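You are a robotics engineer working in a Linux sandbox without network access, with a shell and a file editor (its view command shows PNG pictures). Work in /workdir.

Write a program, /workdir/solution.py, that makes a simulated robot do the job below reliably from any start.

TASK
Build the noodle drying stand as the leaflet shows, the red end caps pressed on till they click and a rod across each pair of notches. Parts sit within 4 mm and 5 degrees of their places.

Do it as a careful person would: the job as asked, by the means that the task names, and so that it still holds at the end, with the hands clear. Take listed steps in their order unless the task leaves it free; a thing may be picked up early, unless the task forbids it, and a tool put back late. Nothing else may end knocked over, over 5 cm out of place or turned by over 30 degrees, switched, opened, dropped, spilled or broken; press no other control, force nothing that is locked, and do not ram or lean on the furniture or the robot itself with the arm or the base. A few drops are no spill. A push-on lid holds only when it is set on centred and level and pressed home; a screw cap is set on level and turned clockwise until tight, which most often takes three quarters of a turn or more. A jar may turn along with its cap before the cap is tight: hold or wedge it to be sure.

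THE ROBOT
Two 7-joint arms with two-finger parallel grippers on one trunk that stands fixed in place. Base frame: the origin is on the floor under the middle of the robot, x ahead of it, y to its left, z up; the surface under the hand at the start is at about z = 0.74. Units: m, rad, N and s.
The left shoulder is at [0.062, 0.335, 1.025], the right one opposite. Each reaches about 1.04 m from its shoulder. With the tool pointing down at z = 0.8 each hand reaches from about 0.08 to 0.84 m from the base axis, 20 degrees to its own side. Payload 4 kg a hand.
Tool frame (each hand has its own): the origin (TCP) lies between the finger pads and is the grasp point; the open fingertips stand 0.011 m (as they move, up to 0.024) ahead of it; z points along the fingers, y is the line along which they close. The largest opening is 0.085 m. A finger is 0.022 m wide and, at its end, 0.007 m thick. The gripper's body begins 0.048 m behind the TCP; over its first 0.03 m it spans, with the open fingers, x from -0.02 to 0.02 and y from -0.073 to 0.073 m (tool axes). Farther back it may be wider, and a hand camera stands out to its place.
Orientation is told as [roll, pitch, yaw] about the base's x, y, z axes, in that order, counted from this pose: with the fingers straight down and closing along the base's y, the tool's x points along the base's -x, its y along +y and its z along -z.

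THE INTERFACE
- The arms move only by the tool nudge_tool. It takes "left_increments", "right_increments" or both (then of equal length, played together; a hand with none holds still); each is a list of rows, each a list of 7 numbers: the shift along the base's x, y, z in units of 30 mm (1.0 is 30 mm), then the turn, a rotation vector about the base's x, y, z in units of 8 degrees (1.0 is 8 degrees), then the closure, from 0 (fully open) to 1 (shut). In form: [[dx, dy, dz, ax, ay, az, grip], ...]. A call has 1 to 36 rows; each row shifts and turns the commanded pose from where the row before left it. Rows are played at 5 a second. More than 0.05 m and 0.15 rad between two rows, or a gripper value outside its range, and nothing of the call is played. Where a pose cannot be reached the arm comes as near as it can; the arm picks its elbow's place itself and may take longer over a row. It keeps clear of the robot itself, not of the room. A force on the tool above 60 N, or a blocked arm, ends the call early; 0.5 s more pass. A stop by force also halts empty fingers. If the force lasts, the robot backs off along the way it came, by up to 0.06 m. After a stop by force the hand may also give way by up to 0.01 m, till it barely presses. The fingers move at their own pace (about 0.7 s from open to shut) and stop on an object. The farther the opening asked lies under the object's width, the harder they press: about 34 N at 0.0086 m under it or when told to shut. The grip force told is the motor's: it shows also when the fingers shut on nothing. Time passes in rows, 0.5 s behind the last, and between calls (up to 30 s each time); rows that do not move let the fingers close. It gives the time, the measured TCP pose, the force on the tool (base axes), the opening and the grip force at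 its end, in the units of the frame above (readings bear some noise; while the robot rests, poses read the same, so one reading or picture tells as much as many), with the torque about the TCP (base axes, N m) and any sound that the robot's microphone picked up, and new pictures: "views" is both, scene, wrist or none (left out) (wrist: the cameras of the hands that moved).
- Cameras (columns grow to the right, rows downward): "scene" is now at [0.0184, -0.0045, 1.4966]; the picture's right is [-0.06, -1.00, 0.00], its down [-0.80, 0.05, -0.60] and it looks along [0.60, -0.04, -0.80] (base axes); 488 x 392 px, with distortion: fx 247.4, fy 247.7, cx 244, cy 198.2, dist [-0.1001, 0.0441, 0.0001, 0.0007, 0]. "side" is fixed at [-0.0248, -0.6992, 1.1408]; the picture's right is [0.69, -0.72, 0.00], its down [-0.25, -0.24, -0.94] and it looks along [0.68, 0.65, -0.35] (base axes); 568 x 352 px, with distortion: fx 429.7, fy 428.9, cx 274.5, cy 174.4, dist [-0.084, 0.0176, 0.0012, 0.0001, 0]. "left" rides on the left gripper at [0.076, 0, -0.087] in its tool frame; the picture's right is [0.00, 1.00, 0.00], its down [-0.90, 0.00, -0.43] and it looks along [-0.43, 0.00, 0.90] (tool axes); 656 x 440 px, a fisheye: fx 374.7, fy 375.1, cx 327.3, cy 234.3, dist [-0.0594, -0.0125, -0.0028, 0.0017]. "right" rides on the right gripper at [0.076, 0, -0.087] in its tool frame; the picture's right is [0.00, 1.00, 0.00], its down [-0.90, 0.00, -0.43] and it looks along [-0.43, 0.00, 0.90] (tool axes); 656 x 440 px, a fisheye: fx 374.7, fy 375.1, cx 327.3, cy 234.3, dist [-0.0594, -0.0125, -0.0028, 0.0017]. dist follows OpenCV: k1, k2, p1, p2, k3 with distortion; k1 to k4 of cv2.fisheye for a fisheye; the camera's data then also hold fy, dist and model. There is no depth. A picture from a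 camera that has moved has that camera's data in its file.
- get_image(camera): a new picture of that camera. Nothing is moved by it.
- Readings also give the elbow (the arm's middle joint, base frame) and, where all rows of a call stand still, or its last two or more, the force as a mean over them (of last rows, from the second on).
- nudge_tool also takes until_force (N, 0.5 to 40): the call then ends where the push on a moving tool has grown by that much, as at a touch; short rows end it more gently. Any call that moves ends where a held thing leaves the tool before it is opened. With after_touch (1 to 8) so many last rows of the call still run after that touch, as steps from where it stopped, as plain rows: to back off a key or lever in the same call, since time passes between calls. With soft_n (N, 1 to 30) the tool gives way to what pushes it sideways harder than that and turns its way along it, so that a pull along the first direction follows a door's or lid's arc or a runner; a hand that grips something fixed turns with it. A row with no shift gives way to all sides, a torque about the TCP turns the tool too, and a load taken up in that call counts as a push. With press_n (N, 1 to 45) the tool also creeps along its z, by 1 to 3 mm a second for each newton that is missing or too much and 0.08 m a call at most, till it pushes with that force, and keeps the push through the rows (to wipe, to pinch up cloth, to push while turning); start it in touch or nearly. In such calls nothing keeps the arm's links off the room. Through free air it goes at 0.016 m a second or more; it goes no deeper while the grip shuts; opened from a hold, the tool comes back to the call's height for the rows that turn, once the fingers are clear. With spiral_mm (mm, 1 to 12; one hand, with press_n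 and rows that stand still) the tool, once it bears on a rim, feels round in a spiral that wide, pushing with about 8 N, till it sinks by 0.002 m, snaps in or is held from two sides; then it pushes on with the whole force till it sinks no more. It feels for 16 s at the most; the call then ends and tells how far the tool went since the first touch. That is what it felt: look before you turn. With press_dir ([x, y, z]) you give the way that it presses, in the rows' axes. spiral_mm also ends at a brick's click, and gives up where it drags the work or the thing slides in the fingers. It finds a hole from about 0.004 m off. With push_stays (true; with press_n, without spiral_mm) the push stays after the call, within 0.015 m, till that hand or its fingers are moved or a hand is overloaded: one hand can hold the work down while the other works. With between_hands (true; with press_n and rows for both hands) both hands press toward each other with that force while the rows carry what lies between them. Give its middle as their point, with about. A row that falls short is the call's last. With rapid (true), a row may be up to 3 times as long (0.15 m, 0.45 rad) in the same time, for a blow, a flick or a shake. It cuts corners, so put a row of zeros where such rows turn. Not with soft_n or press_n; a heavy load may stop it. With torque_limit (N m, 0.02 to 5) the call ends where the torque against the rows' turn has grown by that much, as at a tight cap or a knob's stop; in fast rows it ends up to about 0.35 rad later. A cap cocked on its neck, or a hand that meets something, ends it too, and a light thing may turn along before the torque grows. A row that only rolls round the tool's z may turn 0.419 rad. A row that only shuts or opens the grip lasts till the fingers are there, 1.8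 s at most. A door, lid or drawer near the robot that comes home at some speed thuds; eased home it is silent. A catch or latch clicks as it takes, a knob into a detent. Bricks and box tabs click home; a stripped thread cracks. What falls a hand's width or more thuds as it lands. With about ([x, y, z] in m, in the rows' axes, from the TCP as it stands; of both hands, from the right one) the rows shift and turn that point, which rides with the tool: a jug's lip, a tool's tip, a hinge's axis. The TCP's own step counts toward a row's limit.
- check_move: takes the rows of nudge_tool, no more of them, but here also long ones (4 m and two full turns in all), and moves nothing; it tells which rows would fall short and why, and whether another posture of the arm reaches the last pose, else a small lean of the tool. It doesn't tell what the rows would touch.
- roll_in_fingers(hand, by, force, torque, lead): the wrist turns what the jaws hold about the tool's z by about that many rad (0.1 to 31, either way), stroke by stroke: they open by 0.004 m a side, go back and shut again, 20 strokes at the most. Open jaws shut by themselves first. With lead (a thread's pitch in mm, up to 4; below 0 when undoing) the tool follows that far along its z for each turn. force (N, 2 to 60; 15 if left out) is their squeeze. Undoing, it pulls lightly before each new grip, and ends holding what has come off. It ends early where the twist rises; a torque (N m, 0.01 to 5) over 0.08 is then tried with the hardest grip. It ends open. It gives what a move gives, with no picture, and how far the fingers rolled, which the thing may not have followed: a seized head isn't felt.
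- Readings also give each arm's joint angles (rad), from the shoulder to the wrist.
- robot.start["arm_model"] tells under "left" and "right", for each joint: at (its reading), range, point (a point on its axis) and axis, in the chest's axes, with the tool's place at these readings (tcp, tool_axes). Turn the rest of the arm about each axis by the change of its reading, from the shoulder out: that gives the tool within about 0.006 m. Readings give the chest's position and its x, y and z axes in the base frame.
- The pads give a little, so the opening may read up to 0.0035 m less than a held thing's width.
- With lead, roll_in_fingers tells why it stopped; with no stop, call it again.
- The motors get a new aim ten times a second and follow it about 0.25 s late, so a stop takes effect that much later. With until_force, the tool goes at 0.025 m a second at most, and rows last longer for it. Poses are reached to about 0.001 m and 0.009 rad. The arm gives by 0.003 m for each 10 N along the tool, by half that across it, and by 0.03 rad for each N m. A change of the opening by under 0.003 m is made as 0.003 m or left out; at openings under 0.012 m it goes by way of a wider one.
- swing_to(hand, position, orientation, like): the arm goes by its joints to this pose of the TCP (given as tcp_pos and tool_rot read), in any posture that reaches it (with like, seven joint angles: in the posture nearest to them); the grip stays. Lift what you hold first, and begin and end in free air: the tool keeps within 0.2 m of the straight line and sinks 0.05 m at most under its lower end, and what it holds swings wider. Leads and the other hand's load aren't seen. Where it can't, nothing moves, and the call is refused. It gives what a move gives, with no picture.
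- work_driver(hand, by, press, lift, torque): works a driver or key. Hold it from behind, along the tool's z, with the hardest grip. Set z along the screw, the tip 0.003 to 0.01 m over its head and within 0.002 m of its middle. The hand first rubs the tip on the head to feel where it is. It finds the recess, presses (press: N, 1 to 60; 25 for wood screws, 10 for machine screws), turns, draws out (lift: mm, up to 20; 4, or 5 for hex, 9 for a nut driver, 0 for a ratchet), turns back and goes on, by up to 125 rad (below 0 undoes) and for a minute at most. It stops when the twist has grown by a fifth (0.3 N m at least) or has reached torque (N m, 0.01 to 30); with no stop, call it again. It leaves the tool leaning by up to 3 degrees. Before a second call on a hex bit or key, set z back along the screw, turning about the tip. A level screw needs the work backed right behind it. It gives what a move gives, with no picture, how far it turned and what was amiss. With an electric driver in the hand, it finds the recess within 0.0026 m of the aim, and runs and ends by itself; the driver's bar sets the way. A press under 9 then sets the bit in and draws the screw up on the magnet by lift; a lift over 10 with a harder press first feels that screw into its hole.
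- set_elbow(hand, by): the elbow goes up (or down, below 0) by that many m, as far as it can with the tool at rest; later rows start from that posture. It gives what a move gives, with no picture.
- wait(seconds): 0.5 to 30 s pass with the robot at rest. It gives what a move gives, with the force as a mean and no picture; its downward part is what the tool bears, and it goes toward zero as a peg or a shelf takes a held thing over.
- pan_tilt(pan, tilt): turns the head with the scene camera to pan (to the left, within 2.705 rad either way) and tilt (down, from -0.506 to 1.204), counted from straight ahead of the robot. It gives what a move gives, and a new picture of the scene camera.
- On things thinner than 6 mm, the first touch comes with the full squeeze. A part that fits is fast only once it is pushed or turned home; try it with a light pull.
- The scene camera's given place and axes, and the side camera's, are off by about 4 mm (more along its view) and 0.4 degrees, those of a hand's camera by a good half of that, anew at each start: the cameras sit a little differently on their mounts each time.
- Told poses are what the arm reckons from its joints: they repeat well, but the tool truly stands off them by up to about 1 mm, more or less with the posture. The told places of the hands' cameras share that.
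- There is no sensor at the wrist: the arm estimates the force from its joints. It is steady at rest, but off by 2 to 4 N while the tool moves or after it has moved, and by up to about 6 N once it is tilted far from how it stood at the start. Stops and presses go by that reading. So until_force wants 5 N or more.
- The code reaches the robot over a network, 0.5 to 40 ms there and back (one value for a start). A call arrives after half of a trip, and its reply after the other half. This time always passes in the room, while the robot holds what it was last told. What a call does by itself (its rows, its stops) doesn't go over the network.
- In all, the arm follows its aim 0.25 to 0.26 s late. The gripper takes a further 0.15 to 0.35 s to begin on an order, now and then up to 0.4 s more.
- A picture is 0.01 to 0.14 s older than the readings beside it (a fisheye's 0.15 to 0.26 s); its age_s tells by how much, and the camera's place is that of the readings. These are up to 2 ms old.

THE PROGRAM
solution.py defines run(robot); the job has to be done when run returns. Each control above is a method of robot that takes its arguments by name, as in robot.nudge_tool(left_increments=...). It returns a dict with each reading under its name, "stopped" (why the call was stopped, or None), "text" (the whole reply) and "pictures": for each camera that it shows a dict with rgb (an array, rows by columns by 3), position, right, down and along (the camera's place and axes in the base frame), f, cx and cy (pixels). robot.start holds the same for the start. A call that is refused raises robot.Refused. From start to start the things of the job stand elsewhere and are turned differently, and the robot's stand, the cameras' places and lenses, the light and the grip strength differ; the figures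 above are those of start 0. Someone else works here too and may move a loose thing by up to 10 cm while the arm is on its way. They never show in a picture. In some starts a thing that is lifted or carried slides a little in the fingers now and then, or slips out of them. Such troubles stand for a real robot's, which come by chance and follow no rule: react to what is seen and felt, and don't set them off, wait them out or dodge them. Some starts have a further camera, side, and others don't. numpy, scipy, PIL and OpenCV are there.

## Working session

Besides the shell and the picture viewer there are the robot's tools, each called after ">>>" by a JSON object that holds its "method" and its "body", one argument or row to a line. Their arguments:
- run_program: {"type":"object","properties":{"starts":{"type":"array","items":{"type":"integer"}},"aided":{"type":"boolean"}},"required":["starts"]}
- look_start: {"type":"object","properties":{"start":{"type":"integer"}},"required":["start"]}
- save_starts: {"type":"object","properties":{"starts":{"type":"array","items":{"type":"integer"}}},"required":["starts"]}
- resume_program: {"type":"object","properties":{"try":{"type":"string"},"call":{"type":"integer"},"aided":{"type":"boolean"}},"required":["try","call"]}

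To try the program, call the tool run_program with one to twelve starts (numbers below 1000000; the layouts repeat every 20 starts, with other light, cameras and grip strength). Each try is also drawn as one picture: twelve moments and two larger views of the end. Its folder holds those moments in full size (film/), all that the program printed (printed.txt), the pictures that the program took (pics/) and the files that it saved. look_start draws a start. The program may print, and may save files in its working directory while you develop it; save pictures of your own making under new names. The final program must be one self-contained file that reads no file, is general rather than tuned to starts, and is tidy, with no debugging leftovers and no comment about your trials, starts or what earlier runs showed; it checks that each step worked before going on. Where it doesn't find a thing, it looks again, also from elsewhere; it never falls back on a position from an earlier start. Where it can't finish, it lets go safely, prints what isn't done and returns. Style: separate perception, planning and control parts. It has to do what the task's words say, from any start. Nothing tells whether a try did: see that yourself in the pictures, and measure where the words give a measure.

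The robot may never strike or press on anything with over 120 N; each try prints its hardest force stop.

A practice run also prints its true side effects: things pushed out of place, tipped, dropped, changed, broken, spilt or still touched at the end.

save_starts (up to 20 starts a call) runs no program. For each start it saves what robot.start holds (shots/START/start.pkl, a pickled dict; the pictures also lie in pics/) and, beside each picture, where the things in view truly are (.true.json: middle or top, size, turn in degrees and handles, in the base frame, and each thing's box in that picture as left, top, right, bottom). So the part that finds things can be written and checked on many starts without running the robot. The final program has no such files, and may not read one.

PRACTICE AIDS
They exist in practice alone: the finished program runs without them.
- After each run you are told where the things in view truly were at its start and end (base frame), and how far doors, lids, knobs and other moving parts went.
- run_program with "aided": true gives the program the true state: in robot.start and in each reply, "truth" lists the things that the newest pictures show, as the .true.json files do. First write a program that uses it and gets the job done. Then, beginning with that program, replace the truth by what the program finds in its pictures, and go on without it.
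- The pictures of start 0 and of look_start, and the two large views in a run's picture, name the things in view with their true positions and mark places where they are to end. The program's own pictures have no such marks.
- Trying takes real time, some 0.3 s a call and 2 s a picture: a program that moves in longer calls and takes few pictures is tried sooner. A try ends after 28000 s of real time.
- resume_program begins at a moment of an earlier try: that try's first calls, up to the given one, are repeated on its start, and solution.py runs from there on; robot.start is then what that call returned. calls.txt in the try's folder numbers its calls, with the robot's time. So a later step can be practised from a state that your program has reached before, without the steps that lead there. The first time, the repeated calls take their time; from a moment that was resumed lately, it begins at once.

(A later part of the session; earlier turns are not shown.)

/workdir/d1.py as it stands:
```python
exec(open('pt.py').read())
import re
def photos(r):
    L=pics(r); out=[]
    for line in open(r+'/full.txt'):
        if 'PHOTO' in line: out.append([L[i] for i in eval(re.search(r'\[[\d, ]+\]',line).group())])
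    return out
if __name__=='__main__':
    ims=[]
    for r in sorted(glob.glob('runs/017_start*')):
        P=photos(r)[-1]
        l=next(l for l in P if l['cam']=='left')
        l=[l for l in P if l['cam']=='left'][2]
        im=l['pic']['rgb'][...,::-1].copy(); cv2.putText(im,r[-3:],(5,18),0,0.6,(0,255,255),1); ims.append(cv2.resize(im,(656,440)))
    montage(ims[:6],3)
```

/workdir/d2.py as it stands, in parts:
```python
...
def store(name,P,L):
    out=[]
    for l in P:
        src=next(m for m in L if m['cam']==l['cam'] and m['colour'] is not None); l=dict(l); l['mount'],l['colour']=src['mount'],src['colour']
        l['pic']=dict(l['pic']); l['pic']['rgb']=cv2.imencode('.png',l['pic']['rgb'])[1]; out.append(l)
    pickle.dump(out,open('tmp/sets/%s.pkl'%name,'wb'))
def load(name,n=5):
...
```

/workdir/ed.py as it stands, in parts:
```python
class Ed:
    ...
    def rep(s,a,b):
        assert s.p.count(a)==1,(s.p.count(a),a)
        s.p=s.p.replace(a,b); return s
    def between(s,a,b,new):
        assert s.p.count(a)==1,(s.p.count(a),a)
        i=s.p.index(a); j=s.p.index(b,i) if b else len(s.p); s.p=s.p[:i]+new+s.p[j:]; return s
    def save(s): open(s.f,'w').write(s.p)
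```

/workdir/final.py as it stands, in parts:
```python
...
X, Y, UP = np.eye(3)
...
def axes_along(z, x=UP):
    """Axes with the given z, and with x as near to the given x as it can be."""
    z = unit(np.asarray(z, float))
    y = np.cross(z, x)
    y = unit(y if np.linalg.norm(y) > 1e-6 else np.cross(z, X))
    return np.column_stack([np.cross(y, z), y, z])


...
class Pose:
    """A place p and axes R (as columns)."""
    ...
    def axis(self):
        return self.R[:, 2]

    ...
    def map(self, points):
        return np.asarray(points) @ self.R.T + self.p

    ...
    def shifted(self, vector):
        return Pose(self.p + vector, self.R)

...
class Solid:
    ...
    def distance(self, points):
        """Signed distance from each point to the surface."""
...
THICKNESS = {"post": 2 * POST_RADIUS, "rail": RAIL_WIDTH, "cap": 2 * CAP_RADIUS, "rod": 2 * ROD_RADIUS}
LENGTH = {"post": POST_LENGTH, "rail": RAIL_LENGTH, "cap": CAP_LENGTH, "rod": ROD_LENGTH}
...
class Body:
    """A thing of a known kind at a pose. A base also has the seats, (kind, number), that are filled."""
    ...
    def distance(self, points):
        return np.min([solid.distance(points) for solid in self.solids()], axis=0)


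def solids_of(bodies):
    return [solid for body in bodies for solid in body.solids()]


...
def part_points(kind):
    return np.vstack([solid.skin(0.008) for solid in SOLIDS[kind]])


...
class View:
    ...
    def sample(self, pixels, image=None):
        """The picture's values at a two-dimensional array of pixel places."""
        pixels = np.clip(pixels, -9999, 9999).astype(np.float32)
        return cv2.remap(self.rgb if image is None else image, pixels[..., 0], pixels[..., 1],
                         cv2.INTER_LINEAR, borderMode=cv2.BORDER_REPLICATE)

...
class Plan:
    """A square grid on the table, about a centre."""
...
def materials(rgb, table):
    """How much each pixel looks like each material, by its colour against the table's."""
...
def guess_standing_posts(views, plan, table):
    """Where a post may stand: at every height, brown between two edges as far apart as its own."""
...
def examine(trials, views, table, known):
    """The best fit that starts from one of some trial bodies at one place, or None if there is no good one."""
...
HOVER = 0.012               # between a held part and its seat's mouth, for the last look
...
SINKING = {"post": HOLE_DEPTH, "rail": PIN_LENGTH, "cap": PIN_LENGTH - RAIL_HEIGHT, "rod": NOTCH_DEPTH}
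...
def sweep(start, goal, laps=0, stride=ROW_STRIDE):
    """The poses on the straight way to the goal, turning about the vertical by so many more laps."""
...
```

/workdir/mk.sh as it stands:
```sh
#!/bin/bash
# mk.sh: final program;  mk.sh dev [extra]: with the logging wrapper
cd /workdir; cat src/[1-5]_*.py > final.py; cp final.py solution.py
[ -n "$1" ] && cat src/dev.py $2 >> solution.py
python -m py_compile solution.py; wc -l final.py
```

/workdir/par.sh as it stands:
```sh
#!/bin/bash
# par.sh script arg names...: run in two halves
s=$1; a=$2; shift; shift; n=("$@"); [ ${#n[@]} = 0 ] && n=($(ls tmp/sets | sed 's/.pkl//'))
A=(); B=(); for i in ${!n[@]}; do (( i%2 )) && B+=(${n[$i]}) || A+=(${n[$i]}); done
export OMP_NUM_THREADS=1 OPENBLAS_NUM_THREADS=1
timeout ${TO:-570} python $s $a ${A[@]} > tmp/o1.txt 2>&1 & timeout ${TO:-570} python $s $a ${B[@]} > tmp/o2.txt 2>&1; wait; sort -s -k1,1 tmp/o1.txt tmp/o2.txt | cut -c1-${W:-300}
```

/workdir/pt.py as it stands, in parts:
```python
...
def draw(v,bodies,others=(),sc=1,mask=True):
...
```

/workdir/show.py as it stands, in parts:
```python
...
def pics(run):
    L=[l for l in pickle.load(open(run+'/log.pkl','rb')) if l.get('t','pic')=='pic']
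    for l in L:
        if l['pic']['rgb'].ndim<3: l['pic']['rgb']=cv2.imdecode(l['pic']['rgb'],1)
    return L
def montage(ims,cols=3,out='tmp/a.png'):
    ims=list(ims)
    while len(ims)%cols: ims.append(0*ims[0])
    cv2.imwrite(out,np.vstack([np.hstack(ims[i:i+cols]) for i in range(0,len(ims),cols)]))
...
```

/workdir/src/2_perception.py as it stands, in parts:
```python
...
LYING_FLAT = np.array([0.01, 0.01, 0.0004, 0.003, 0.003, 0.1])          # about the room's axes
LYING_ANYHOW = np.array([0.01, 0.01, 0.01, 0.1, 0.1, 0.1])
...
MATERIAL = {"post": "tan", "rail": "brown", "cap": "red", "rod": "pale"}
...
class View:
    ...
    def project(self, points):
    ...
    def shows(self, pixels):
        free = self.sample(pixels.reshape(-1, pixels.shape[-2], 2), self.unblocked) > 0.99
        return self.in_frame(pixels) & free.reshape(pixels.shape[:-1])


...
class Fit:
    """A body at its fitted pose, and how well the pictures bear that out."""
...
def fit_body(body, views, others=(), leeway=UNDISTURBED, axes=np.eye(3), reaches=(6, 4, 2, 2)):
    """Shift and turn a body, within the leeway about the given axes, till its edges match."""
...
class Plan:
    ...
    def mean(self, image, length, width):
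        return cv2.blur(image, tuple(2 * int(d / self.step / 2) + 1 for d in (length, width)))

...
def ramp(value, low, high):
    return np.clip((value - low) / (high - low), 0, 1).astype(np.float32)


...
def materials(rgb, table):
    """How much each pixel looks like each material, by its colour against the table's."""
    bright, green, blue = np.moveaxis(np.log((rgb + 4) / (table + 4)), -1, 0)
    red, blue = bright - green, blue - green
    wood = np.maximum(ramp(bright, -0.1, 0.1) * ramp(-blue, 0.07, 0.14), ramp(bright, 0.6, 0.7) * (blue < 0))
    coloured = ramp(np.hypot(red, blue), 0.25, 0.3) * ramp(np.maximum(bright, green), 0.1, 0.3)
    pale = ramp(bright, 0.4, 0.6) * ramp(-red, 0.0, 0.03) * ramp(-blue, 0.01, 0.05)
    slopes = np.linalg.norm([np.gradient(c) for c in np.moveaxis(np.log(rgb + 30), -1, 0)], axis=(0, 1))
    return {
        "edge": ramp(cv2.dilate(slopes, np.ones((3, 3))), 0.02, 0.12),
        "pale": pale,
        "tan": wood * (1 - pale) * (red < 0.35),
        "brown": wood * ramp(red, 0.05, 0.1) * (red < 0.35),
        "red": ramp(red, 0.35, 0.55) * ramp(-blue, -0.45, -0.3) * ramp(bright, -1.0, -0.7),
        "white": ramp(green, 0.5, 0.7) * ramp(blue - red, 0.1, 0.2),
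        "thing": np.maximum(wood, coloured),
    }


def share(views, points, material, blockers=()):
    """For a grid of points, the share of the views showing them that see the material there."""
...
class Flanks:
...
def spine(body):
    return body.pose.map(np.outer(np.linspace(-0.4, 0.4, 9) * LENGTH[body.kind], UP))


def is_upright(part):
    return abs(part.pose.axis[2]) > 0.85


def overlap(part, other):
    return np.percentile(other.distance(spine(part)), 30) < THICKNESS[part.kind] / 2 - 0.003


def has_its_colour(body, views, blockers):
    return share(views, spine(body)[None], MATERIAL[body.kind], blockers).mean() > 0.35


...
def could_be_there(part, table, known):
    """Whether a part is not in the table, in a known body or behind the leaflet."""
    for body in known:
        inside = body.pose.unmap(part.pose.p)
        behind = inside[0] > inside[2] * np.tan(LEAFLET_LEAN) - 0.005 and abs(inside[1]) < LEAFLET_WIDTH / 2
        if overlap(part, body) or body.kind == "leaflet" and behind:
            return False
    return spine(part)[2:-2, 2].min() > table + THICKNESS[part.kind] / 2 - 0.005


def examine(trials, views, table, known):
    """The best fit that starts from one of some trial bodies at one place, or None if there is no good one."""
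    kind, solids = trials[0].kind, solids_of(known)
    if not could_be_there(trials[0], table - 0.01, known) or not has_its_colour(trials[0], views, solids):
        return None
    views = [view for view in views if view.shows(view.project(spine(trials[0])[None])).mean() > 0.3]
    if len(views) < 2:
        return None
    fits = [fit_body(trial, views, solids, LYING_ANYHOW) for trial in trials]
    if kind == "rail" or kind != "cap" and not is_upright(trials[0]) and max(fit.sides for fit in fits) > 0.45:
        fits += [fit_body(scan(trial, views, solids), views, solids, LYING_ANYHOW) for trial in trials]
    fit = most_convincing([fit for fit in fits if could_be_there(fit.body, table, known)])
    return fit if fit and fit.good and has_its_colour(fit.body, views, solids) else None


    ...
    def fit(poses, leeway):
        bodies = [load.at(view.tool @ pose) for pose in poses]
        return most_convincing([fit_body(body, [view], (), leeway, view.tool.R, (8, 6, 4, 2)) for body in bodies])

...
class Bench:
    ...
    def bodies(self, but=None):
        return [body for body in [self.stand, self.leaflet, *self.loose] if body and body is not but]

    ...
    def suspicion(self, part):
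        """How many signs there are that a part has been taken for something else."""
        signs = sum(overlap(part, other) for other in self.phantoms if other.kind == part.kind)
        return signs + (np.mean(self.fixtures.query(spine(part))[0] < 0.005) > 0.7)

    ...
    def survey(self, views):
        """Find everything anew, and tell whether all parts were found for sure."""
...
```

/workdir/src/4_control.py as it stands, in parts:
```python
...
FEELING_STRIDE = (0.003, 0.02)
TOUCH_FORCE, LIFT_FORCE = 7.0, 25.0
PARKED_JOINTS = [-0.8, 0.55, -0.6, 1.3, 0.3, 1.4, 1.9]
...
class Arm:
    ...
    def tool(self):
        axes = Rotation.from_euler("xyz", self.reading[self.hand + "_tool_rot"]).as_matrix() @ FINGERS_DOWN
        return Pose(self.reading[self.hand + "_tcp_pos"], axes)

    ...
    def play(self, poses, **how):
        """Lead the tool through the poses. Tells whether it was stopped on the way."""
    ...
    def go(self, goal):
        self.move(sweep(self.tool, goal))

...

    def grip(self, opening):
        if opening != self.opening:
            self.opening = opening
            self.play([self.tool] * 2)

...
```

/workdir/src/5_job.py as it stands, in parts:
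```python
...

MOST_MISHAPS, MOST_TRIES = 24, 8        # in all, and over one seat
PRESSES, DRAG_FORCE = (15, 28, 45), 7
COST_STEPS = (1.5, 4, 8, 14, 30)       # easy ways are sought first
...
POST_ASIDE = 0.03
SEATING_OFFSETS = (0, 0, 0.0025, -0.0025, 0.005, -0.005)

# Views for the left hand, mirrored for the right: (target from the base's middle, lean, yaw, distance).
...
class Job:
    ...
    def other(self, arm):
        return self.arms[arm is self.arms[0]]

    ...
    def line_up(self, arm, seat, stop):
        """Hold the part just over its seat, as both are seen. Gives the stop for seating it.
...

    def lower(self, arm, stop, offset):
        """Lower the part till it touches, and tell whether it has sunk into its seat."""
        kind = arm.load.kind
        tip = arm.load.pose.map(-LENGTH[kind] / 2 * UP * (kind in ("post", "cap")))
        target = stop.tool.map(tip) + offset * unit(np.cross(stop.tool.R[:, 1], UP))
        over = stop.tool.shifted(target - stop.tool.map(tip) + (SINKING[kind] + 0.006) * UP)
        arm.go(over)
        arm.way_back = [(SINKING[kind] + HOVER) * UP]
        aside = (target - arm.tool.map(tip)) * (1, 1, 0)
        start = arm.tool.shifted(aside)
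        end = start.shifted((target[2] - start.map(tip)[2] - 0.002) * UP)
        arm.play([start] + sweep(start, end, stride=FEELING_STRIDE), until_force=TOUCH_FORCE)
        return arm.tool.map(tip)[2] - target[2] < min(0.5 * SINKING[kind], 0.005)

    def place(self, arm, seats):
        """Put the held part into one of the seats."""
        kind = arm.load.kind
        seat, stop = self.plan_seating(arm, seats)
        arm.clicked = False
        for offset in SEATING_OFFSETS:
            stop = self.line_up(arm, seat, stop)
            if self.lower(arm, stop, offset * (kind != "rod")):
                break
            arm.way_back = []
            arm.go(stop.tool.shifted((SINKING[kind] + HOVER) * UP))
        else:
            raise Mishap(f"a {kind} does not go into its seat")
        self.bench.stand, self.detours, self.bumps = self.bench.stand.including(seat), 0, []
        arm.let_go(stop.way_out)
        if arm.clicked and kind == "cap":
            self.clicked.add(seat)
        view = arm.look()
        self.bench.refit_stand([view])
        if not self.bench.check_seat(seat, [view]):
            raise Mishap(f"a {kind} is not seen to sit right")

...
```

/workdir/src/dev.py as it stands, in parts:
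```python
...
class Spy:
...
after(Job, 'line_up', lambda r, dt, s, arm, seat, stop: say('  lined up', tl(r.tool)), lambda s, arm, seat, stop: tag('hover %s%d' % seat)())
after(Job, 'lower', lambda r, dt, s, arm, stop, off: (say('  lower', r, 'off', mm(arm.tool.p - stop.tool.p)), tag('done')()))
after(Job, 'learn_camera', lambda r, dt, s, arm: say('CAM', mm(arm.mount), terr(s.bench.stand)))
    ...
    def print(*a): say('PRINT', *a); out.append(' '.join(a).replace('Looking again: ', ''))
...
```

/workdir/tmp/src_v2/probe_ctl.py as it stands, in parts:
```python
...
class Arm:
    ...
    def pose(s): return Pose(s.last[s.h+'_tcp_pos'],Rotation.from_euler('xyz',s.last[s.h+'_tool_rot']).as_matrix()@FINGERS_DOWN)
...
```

```bash
cd /workdir; cat > e1.py <<'E'
from ed import Ed
Ed('src/4_control.py').rep('''    def grip(self, opening):''','''    def seek_hole(self):
        """Push down lightly and feel round in a small spiral till the load sinks."""
        self.play([self.tool] * 3, press_n=SEEKING_FORCE, press_dir=[0, 0, -1], spiral_mm=4)

    def grip(self, opening):''').rep('TOUCH_FORCE, LIFT_FORCE = 7.0, 25.0','TOUCH_FORCE, SEEKING_FORCE, LIFT_FORCE = 7.0, 10.0, 25.0').save()
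Ed('src/5_job.py').rep('SEATING_OFFSETS = (0, 0, 0.0025, -0.0025, 0.005, -0.005)\n','').rep(
'MOST_MISHAPS, MOST_TRIES = 24, 8        # in all, and over one seat','MOST_MISHAPS, MOST_TRIES = 24, 8        # in all, and over one seat\nMOST_LOWERINGS = 4').between('    def lower(self, arm, stop, offset):','    def place(self','''    def lower(self, arm, stop):
        """Lower the part till it touches, and tell whether it has sunk into its seat."""
        kind = arm.load.kind
        has_foot = kind in ("post", "cap")
        foot = arm.load.pose.map(-LENGTH[kind] / 2 * UP * has_foot)

        def to_go():
            return stop.tool.map(foot) - arm.tool.map(foot)

        def has_sunk():
            return -to_go()[2] < min(0.5 * SINKING[kind], 0.005)

        arm.go(stop.tool.shifted((SINKING[kind] + 0.006) * UP))
        arm.way_back = [(SINKING[kind] + HOVER) * UP]
        start, end = arm.tool.shifted(to_go() * (1, 1, 0)), arm.tool.shifted(to_go() - 0.002 * UP)
        arm.play([start] + sweep(start, end, stride=FEELING_STRIDE), until_force=TOUCH_FORCE)
        if has_foot and not has_sunk():
            arm.seek_hole()
        return has_sunk()

''').rep('''        for offset in SEATING_OFFSETS:
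            stop = self.line_up(arm, seat, stop)
            if self.lower(arm, stop, offset * (kind != "rod")):''','''        for _ in range(MOST_LOWERINGS):
            stop = self.line_up(arm, seat, stop)
            if self.lower(arm, stop):''').save()
Ed('src/2_perception.py').rep('return spine(part)[2:-2, 2].min() > table','return spine(part)[:, 2].min() > table').rep(
'''    if not could_be_there(trials[0], table - 0.01, known) or not has_its_colour(trials[0], views, solids):''',
'''    slack = 0.01 + 0.2 * LENGTH[kind] * abs(trials[0].pose.axis[2])
    if not could_be_there(trials[0], table - slack, known) or not has_its_colour(trials[0], views, solids):''').rep(
'''        signs = sum(overlap(part, other) for other in self.phantoms if other.kind == part.kind)
        return signs + (np.mean(self.fixtures.query(spine(part))[0] < 0.005) > 0.7)''',
'''        refuted = sum(overlap(part, other) for other in self.phantoms if other.kind == part.kind)
        on_fixture = np.mean(self.fixtures.query(spine(part))[0] < 0.005) > 0.7
        printed = bool(self.leaflet) and self.leaflet.distance(spine(part)).max() < 0.03
        return refuted + int(on_fixture) + int(printed and part.pose.p[2] > self.table + 0.04)''').save()
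Ed('src/dev.py').rep("lambda r, dt, s, arm, stop, off: (say","lambda r, dt, s, arm, stop: (say").save()
E
cat ed.py; python e1.py; cat > e2.py <<'E'
exec(open('d2.py').read().split("if __name__=='__main__':\n    for name")[0])
for name,run,rng in (('e409a','018_start409',range(78,88)),('e409b','018_start409',range(30,54)),('e412a','018_start412',range(27,37)),('e412b','018_start412',range(98,108)),('e401a','018_start401',range(21,45)),('e401b','018_start401',range(53,77))):
    L=pics('runs/'+run); store(name,[L[i] for i in rng],L)
E
python e2.py; ./par.sh d2.py 5 e409a e409b e412a e412b e401a e401b
```

```text
class Ed:
    def __init__(s,f): s.f=f; s.p=open(f).read()
    def rep(s,a,b):
        assert s.p.count(a)==1,(s.p.count(a),a)
        s.p=s.p.replace(a,b); return s
    def between(s,a,b,new):
        assert s.p.count(a)==1,(s.p.count(a),a)
        i=s.p.index(a); j=s.p.index(b,i) if b else len(s.p); s.p=s.p[:i]+new+s.p[j:]; return s
    def save(s): open(s.f,'w').write(s.p)
e401a UNSURE 13s filled 0 lack [1, 0, 1, 1] MISS post[0.658, -0.337, 0.831] t0 off post[0.527, -0.229, 0.765] 4.2mm t102/103 MISS rod[0.533, 0.206, 0.758] t90 off cap[0.744, -0.334, 0.751] 1.0mm t90/0 off cap[0.616, -0.221, 0.751] 1.5mm t89/0 MISS cap[0.55, -0.22, 0.751] t0
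e401b UNSURE 14s filled 2 lack [1, 0, 0, 1] MISS post[0.658, -0.337, 0.831] t0 MISS rod[0.533, 0.206, 0.758] t90 off cap[0.744, -0.334, 0.751] 1.3mm t90/0 off cap[0.616, -0.221, 0.751] 0.9mm t89/0 off cap[0.551, -0.22, 0.751] 1.6mm t89/0
e409a UNSURE 16s filled 3 lack [0, 0, 0, 0] off cap[0.568, -0.266, 0.751] 1.6mm t89/0 off cap[0.396, -0.273, 0.751] 0.7mm t90/0 off cap[0.458, -0.284, 0.751] 0.8mm t90/0
e409b UNSURE 16s filled 3 lack [0, 0, 0, 0] off cap[0.568, -0.266, 0.751] 1.2mm t89/0 off cap[0.396, -0.273, 0.751] 0.9mm t89/0 off cap[0.458, -0.284, 0.751] 0.9mm t89/0
e412a UNSURE 12s filled 2 lack [0, 0, 0, 0] MISS post[0.327, -1.034, 0.008] t90 off cap[0.636, -0.364, 0.751] 1.7mm t89/0 off cap[0.545, -0.315, 0.751] 1.6mm t89/0 off cap[0.462, -0.305, 0.751] 2.0mm t89/0 FALSE post[0.622, -0.196, 0.826]
e412b UNSURE 11s filled 3 lack [0, 0, 0, 0] MISS post[0.327, -1.034, 0.008] t90 off cap[0.636, -0.364, 0.751] 1.8mm t89/0 off cap[0.545, -0.315, 0.751] 1.6mm t90/0 off cap[0.462, -0.305, 0.751] 2.6mm t89/0 FALSE post[0.494, 0.177, 0.748]
```

```bash
cd /workdir; cat > e1.py <<'E'
from ed import Ed
Ed('src/2_perception.py').rep('    return spine(part)[:, 2].min() > table + THICKNESS[part.kind] / 2 - 0.005',
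'''    lowest = part.pose.map(part_points(part.kind))[:, 2].min()
    return lowest > table - 0.012 and spine(part)[2:-2, 2].min() > table + THICKNESS[part.kind] / 2 - 0.005''').save()
E
python e1.py; ./par.sh d2.py 5 e409a e409b e412a e412b e401a e401b; cat > v10.py <<'E'
# v10.py set n kind x y z ax ay az: fit a body at a place in a set, draw
exec(open('d2.py').read().split("if __name__=='__main__':\n    for name")[0])
B,V,T=load(sys.argv[1],int(sys.argv[2])); B.survey(V); k=sys.argv[3]; a=list(map(float,sys.argv[4:]))
b=Body(k,Pose(a[:3],axes_along(a[3:6]))); known=[x for x in B.bodies() if not(x.kind==k and np.linalg.norm(x.pose.p-b.pose.p)<0.01)]; S=solids_of(known)
f=fit_body(b,V,S,LYING_ANYHOW); print('fit',f.sides,f.ends,f.count,f.pose.p,'colour',share(V,spine(f.body)[None],MATERIAL[k],S).mean(),'there',could_be_there(f.body,B.table,known))
ims=[]
for v in V:
    p=v.project(spine(b)[None])
    if v.shows(p).mean()>0.3:
        g=Fit(f.body,[v],S); im=draw(v,[f.body],S); cv2.putText(im,'%.2f %.2f %d'%(g.sides,g.ends,g.count),(5,18),0,0.6,(0,255,255),1); ims.append(cv2.resize(im,(656,440)))
montage(ims[:6])
E
python v10.py e401b 5 post 0.658 -0.337 0.831 0 0 1; cp tmp/a.png tmp/b.png;  python v10.py e401b 5 rod 0.533 0.206 0.758 1 0 0; python - <<'E'
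import cv2,numpy as np
a=cv2.imread('tmp/a.png');b=cv2.imread('tmp/b.png');cv2.imwrite('tmp/a.png',np.vstack([b[:440],a[:440]]))
E
```

```text
e401a UNSURE 13s filled 0 lack [1, 0, 0, 1] MISS post[0.658, -0.337, 0.831] t0 off post[0.527, -0.229, 0.765] 4.2mm t102/103 MISS rod[0.533, 0.206, 0.758] t90
e401b UNSURE 11s filled 2 lack [1, 0, 0, 1] MISS post[0.658, -0.337, 0.831] t0 MISS rod[0.533, 0.206, 0.758] t90
e409a UNSURE 14s filled 3 lack [0, 0, 0, 0]
e409b UNSURE 14s filled 3 lack [0, 0, 0, 0]
e412a UNSURE 10s filled 2 lack [0, 0, 0, 0] MISS post[0.327, -1.034, 0.008] t90 FALSE post[0.622, -0.196, 0.826]
e412b UNSURE 10s filled 3 lack [0, 0, 0, 0] MISS post[0.327, -1.034, 0.008] t90 FALSE post[0.494, 0.177, 0.748]
fit 0.7565217391304347 0.7564102564102564 343 [ 0.65857938 -0.33764909  0.83187112] colour 0.9388135 there True
fit 0.875 0.9018691588785047 447 [0.5330312  0.20636474 0.75853272] colour 0.4703918 there True
```

View /workdir/tmp/a.png

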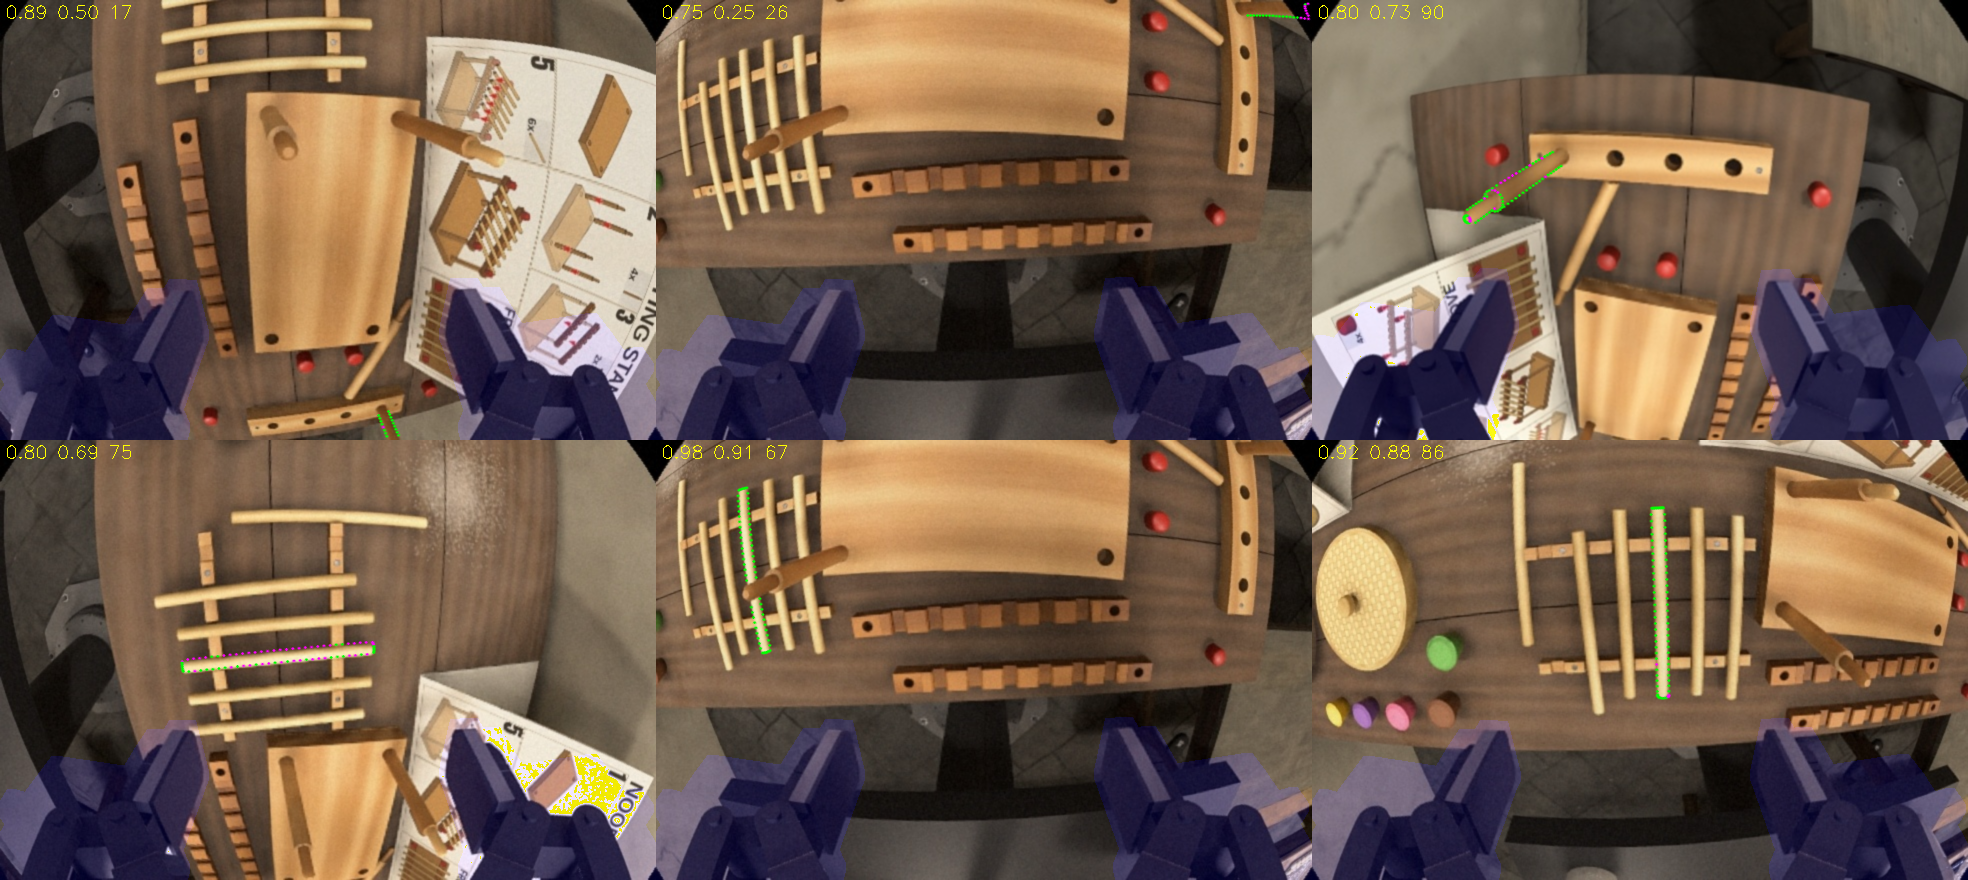

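```bash
cd /workdir; cat > t11.py <<'E'
exec(open('d2.py').read().split("if __name__=='__main__':\n    for name")[0])
B,V,T=load('e401b',5); B.survey(V)
plan = Plan(B.stand.pose.p + 0.05 * Y, 0.55, 0.002)
print([np.round(p.p,3).tolist() for p in guess_standing_posts(V,plan,B.table)])
post=Body('post',Pose((0.658,-0.337,0.831))); rod=Body('rod',Pose((0.533,0.206,0.758),axes_along(X)))
for v in V:
    for b,m in ((post,'brown'),(rod,'pale')):
        p=v.project(spine(b)[None]); s=v.shows(p)[0]
        if s.any(): print(b.kind,s.sum(),np.round(np.median(v.sample(p)[0][s],0)),'%.2f'%v.sample(p,v.materials[m])[0][s].mean(),end=' | ')
    print()
P=pickle.load(open('tmp/sets/e401b.pkl','rb')); print([(l['cam'],l['colour']) for l in (P[0],P[6])])
for g in guess_standing_posts(V,plan,B.table):
    f=examine([Body('post',g)],V,B.table,[B.stand,B.leaflet]); print(np.round(g.p,3), f and (f.sides,f.ends))
E
python t11.py
```

```text
[[0.651, 0.079, 0.831], [0.533, 0.087, 0.831], [0.711, -0.189, 0.831], [0.655, -0.331, 0.831], [0.473, -0.049, 0.831], [0.473, -0.139, 0.831], [0.471, -0.005, 0.831], [0.475, -0.077, 0.831]]
post 4 [121.  74.  33.] 0.76 | 
rod 9 [233. 208. 148.] 0.78 | 
post 8 [126.  77.  36.] 0.70 | rod 9 [239. 219. 167.] 0.16 | 
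rod 9 [235. 220. 169.] 0.17 | 
rod 9 [227. 215. 170.] 0.16 | 
rod 9 [229. 207. 153.] 0.72 | 
post 9 [163. 122.  74.] 0.47 | 
post 6 [138.  90.  46.] 1.00 | rod 9 [216. 192. 136.] 0.89 | 
post 9 [161. 112.  64.] 0.56 | 
post 9 [151. 101.  55.] 0.73 | 
[('right', array([105.01846,  82.3004 ,  64.75078], dtype=float32)), ('left', array([96.650185, 72.72034 , 54.81546 ], dtype=float32))]
[0.651 0.079 0.831] None
[0.533 0.087 0.831] None
[ 0.711 -0.189  0.831] None
[ 0.655 -0.331  0.831] None
[ 0.473 -0.049  0.831] None
[ 0.473 -0.139  0.831] None
[ 0.471 -0.005  0.831] None
[ 0.475 -0.077  0.831] None
```

```bash
cd /workdir; cat > e1.py <<'E'
from ed import Ed
Ed('src/2_perception.py').rep('ramp(-red, 0.0, 0.03) * ramp(-blue, 0.01, 0.05)','ramp(-red, 0.0, 0.03) * ramp(-blue, -0.07, -0.02)').rep(
'''    if kind == "rail" or kind != "cap" and not is_upright(trials[0]) and max(fit.sides for fit in fits) > 0.45:
''','''    if kind == "post" and is_upright(trials[0]) and not fits[0].good:
        fits += [fit_body(trial, views, solids, LYING_FLAT, reaches=(12, 8, 6, 4, 2)) for trial in trials]
    elif kind == "rail" or kind != "cap" and not is_upright(trials[0]) and max(fit.sides for fit in fits) > 0.45:
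''').save()
E
python e1.py; W=260 ./par.sh d2.py 5
```

```text
d300a  7s filled 5 lack [0, 0, 0, 0]
d300b UNSURE 9s filled 5 lack [0, 0, 0, 0]
d302a UNSURE 10s filled 2 lack [0, 0, 1, 0] off post[0.708, -0.287, 0.832] 3.6mm t0/0
d302b UNSURE 11s filled 2 lack [0, 0, 1, 0] off post[0.708, -0.287, 0.832] 3.5mm t0/0
d304a UNSURE 12s filled 0 lack [0, 0, 0, 0]
d304b UNSURE 25s filled 0 lack [0, 0, 0, 0] MISS rod[0.483, 0.24, 0.758] t90 MISS rod[0.483, 0.278, 0.758] t90 MISS rod[0.506, 0.352, 0.746] t90 FALSE rod[0.483, 0.257, 0.761] FALSE rod[0.483, 0.293, 0.761] FALSE rod[0.517, 0.091, 0.782]
d306a  13s filled 0 lack [0, 0, 0, 0] off rail[0.38, -0.159, 0.78] 0.4mm t179/0
d306b UNSURE 26s filled 0 lack [0, 0, 0, 0]
d306c UNSURE 20s filled 0 lack [0, 0, 0, 0] off cap[0.45, -0.26, 0.781] 2.1mm t89/0
d309a UNSURE 24s filled 0 lack [0, 0, 0, 0]
d309b UNSURE 21s filled 0 lack [0, 0, 0, 0]
d309c UNSURE 20s filled 0 lack [0, 0, 0, 0]
d311a UNSURE 5s filled 6 lack [0, 0, 2, 0] MISS cap[0.486, 0.173, 0.926] t0 MISS cap[0.558, 0.033, 0.781] t90
d311b UNSURE 7s filled 6 lack [0, 0, 2, 0] off rod[0.527, 0.093, 0.921] 3.8mm t89/90 MISS cap[0.486, 0.173, 0.926] t0 MISS cap[0.558, 0.033, 0.781] t90
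d311c UNSURE 7s filled 6 lack [0, 0, 2, 0] off rod[0.484, 0.321, 0.762] 4.1mm t89/90 MISS cap[0.486, 0.173, 0.926] t0 MISS cap[0.558, 0.033, 0.781] t90
d313a  5s filled 6 lack [0, 0, 0, 0]
d313b  5s filled 6 lack [0, 0, 0, 0]
d313c  5s filled 6 lack [0, 0, 0, 0]
d317a UNSURE 13s filled 3 lack [0, 0, 0, 0] MISS post[0.534, -0.207, 0.778] t90 FALSE post[0.374, 0.141, 0.753]
d317b UNSURE 16s filled 3 lack [0, 0, 0, 0] MISS post[0.54, -0.209, 0.778] t90 off rod[0.499, -0.142, 0.784] 3.6mm t95/95 FALSE post[0.373, 0.153, 0.748]
e401a UNSURE 14s filled 0 lack [0, 0, 0, 0] off post[0.527, -0.229, 0.765] 4.2mm t102/103
e401b UNSURE 11s filled 2 lack [0, 0, 0, 0]
e409a UNSURE 14s filled 3 lack [0, 0, 0, 0]
e409b UNSURE 15s filled 3 lack [0, 0, 0, 0]
e412a UNSURE 11s filled 2 lack [0, 0, 0, 0] MISS post[0.327, -1.034, 0.008] t90 FALSE post[0.622, -0.196, 0.826]
e412b UNSURE 10s filled 3 lack [0, 0, 0, 0] MISS post[0.327, -1.034, 0.008] t90 FALSE post[0.494, 0.177, 0.748]
n100_0  8s filled 0 lack [0, 0, 0, 0]
n100_2  6s filled 5 lack [0, 0, 0, 0]
n101_0  8s filled 0 lack [0, 0, 0, 0]
n103_0 UNSURE 10s filled 0 lack [0, 0, 0, 0] off cap[0.538, -0.342, 0.751] 1.3mm t90/0
n103_4 UNSURE 3s filled 15 lack [0, 0, 0, 1] MISS rod[0.363, 0.373, 0.746] t90
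n105_0  8s filled 0 lack [0, 0, 0, 0]
n107_0 UNSURE 10s filled 0 lack [0, 0, 1, 0] MISS cap[0.562, -0.427, 0.751] t0
n109_0  7s filled 0 lack [0, 0, 0, 0]
n109_1  2s filled 16 lack [0, 0, 0, 0]
n6_14 UNSURE 15s filled 3 lack [0, 0, 0, 0]
```

```bash
cd /workdir; cp src/2_perception.py tmp/p_new.py; sed -i 's/ramp(-blue, -0.07, -0.02)/ramp(-blue, 0.01, 0.05)/' src/2_perception.py; ./par.sh d2.py 5 d304b n107_0 d317a n103_0 n103_4 d304a; cp tmp/p_new.py src/2_perception.py; echo 12 views; ./par.sh d2.py 12 d304b n107_0 d317a n103_0 n103_4 d317b; python v10.py d304b 5 rod 0.483 0.24 0.758 1 0 0
```

```text
d304a UNSURE 12s filled 0 lack [0, 0, 0, 0]
d304b UNSURE 25s filled 0 lack [0, 0, 0, 0] MISS rod[0.483, 0.24, 0.758] t90 MISS rod[0.483, 0.278, 0.758] t90 MISS rod[0.506, 0.352, 0.746] t90 FALSE rod[0.483, 0.257, 0.761] FALSE rod[0.483, 0.293, 0.761] FALSE rod[0.517, 0.091, 0.782]
d317a UNSURE 13s filled 3 lack [0, 0, 0, 0] MISS post[0.534, -0.207, 0.778] t90 FALSE post[0.374, 0.141, 0.753]
n103_0 UNSURE 10s filled 0 lack [0, 0, 0, 0] off cap[0.538, -0.342, 0.751] 1.3mm t90/0
n103_4 UNSURE 3s filled 15 lack [0, 0, 0, 1] MISS rod[0.363, 0.373, 0.746] t90
n107_0 UNSURE 10s filled 0 lack [0, 0, 1, 0] MISS cap[0.562, -0.427, 0.751] t0
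12 views
d304b UNSURE 100s filled 0 lack [0, 0, 0, 0] MISS rod[0.483, 0.24, 0.758] t90 MISS rod[0.483, 0.278, 0.758] t90 MISS rod[0.506, 0.352, 0.746] t90 FALSE rod[0.483, 0.258, 0.76] FALSE rod[0.483, 0.294, 0.76] FALSE rod[0.517, 0.091, 0.782]
d317a UNSURE 46s filled 3 lack [0, 0, 0, 0]
d317b UNSURE 59s filled 3 lack [0, 0, 1, 0]
n103_0 UNSURE 10s filled 0 lack [0, 0, 0, 0] off cap[0.538, -0.342, 0.751] 1.3mm t90/0
n103_4  7s filled 15 lack [0, 0, 0, 0]
n107_0 UNSURE 10s filled 0 lack [0, 0, 1, 0] MISS cap[0.562, -0.427, 0.751] t0
fit 0.2744360902255639 0.20093457943925233 369 [0.47817158 0.24319664 0.76022671] colour 0.008348362 there True
```

View /workdir/tmp/a.png

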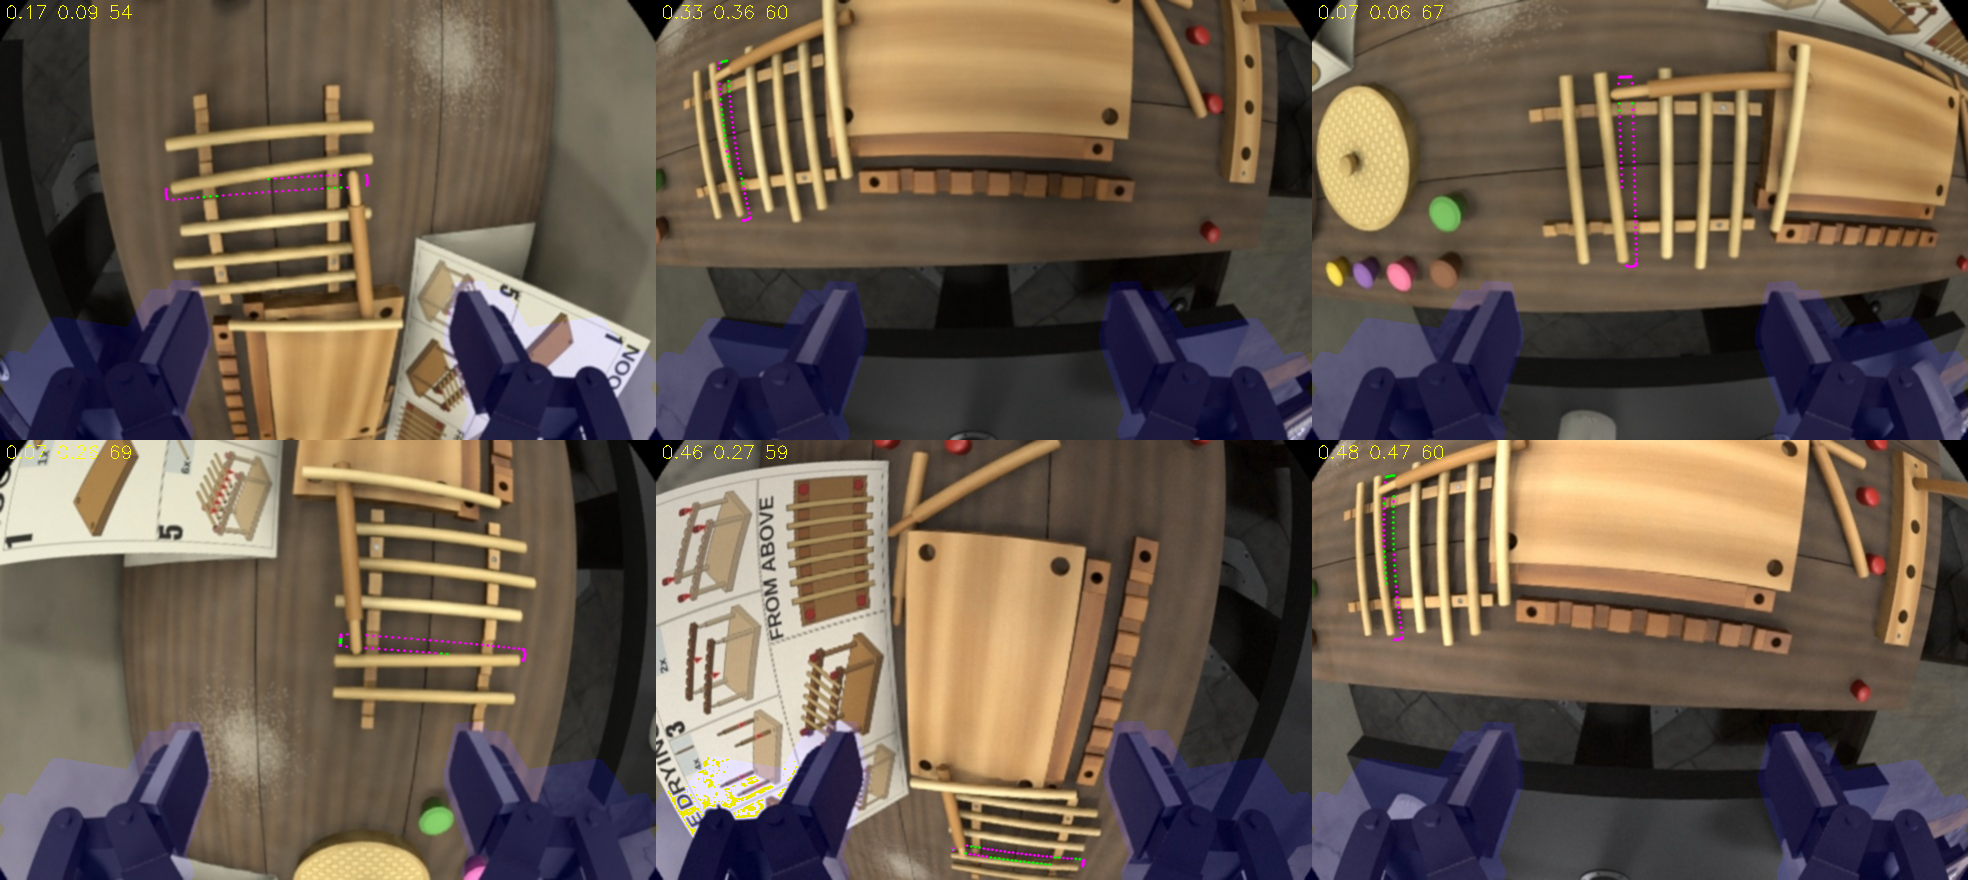

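```bash
cd /workdir; ./mk.sh dev
```

```text
2250 final.py
```

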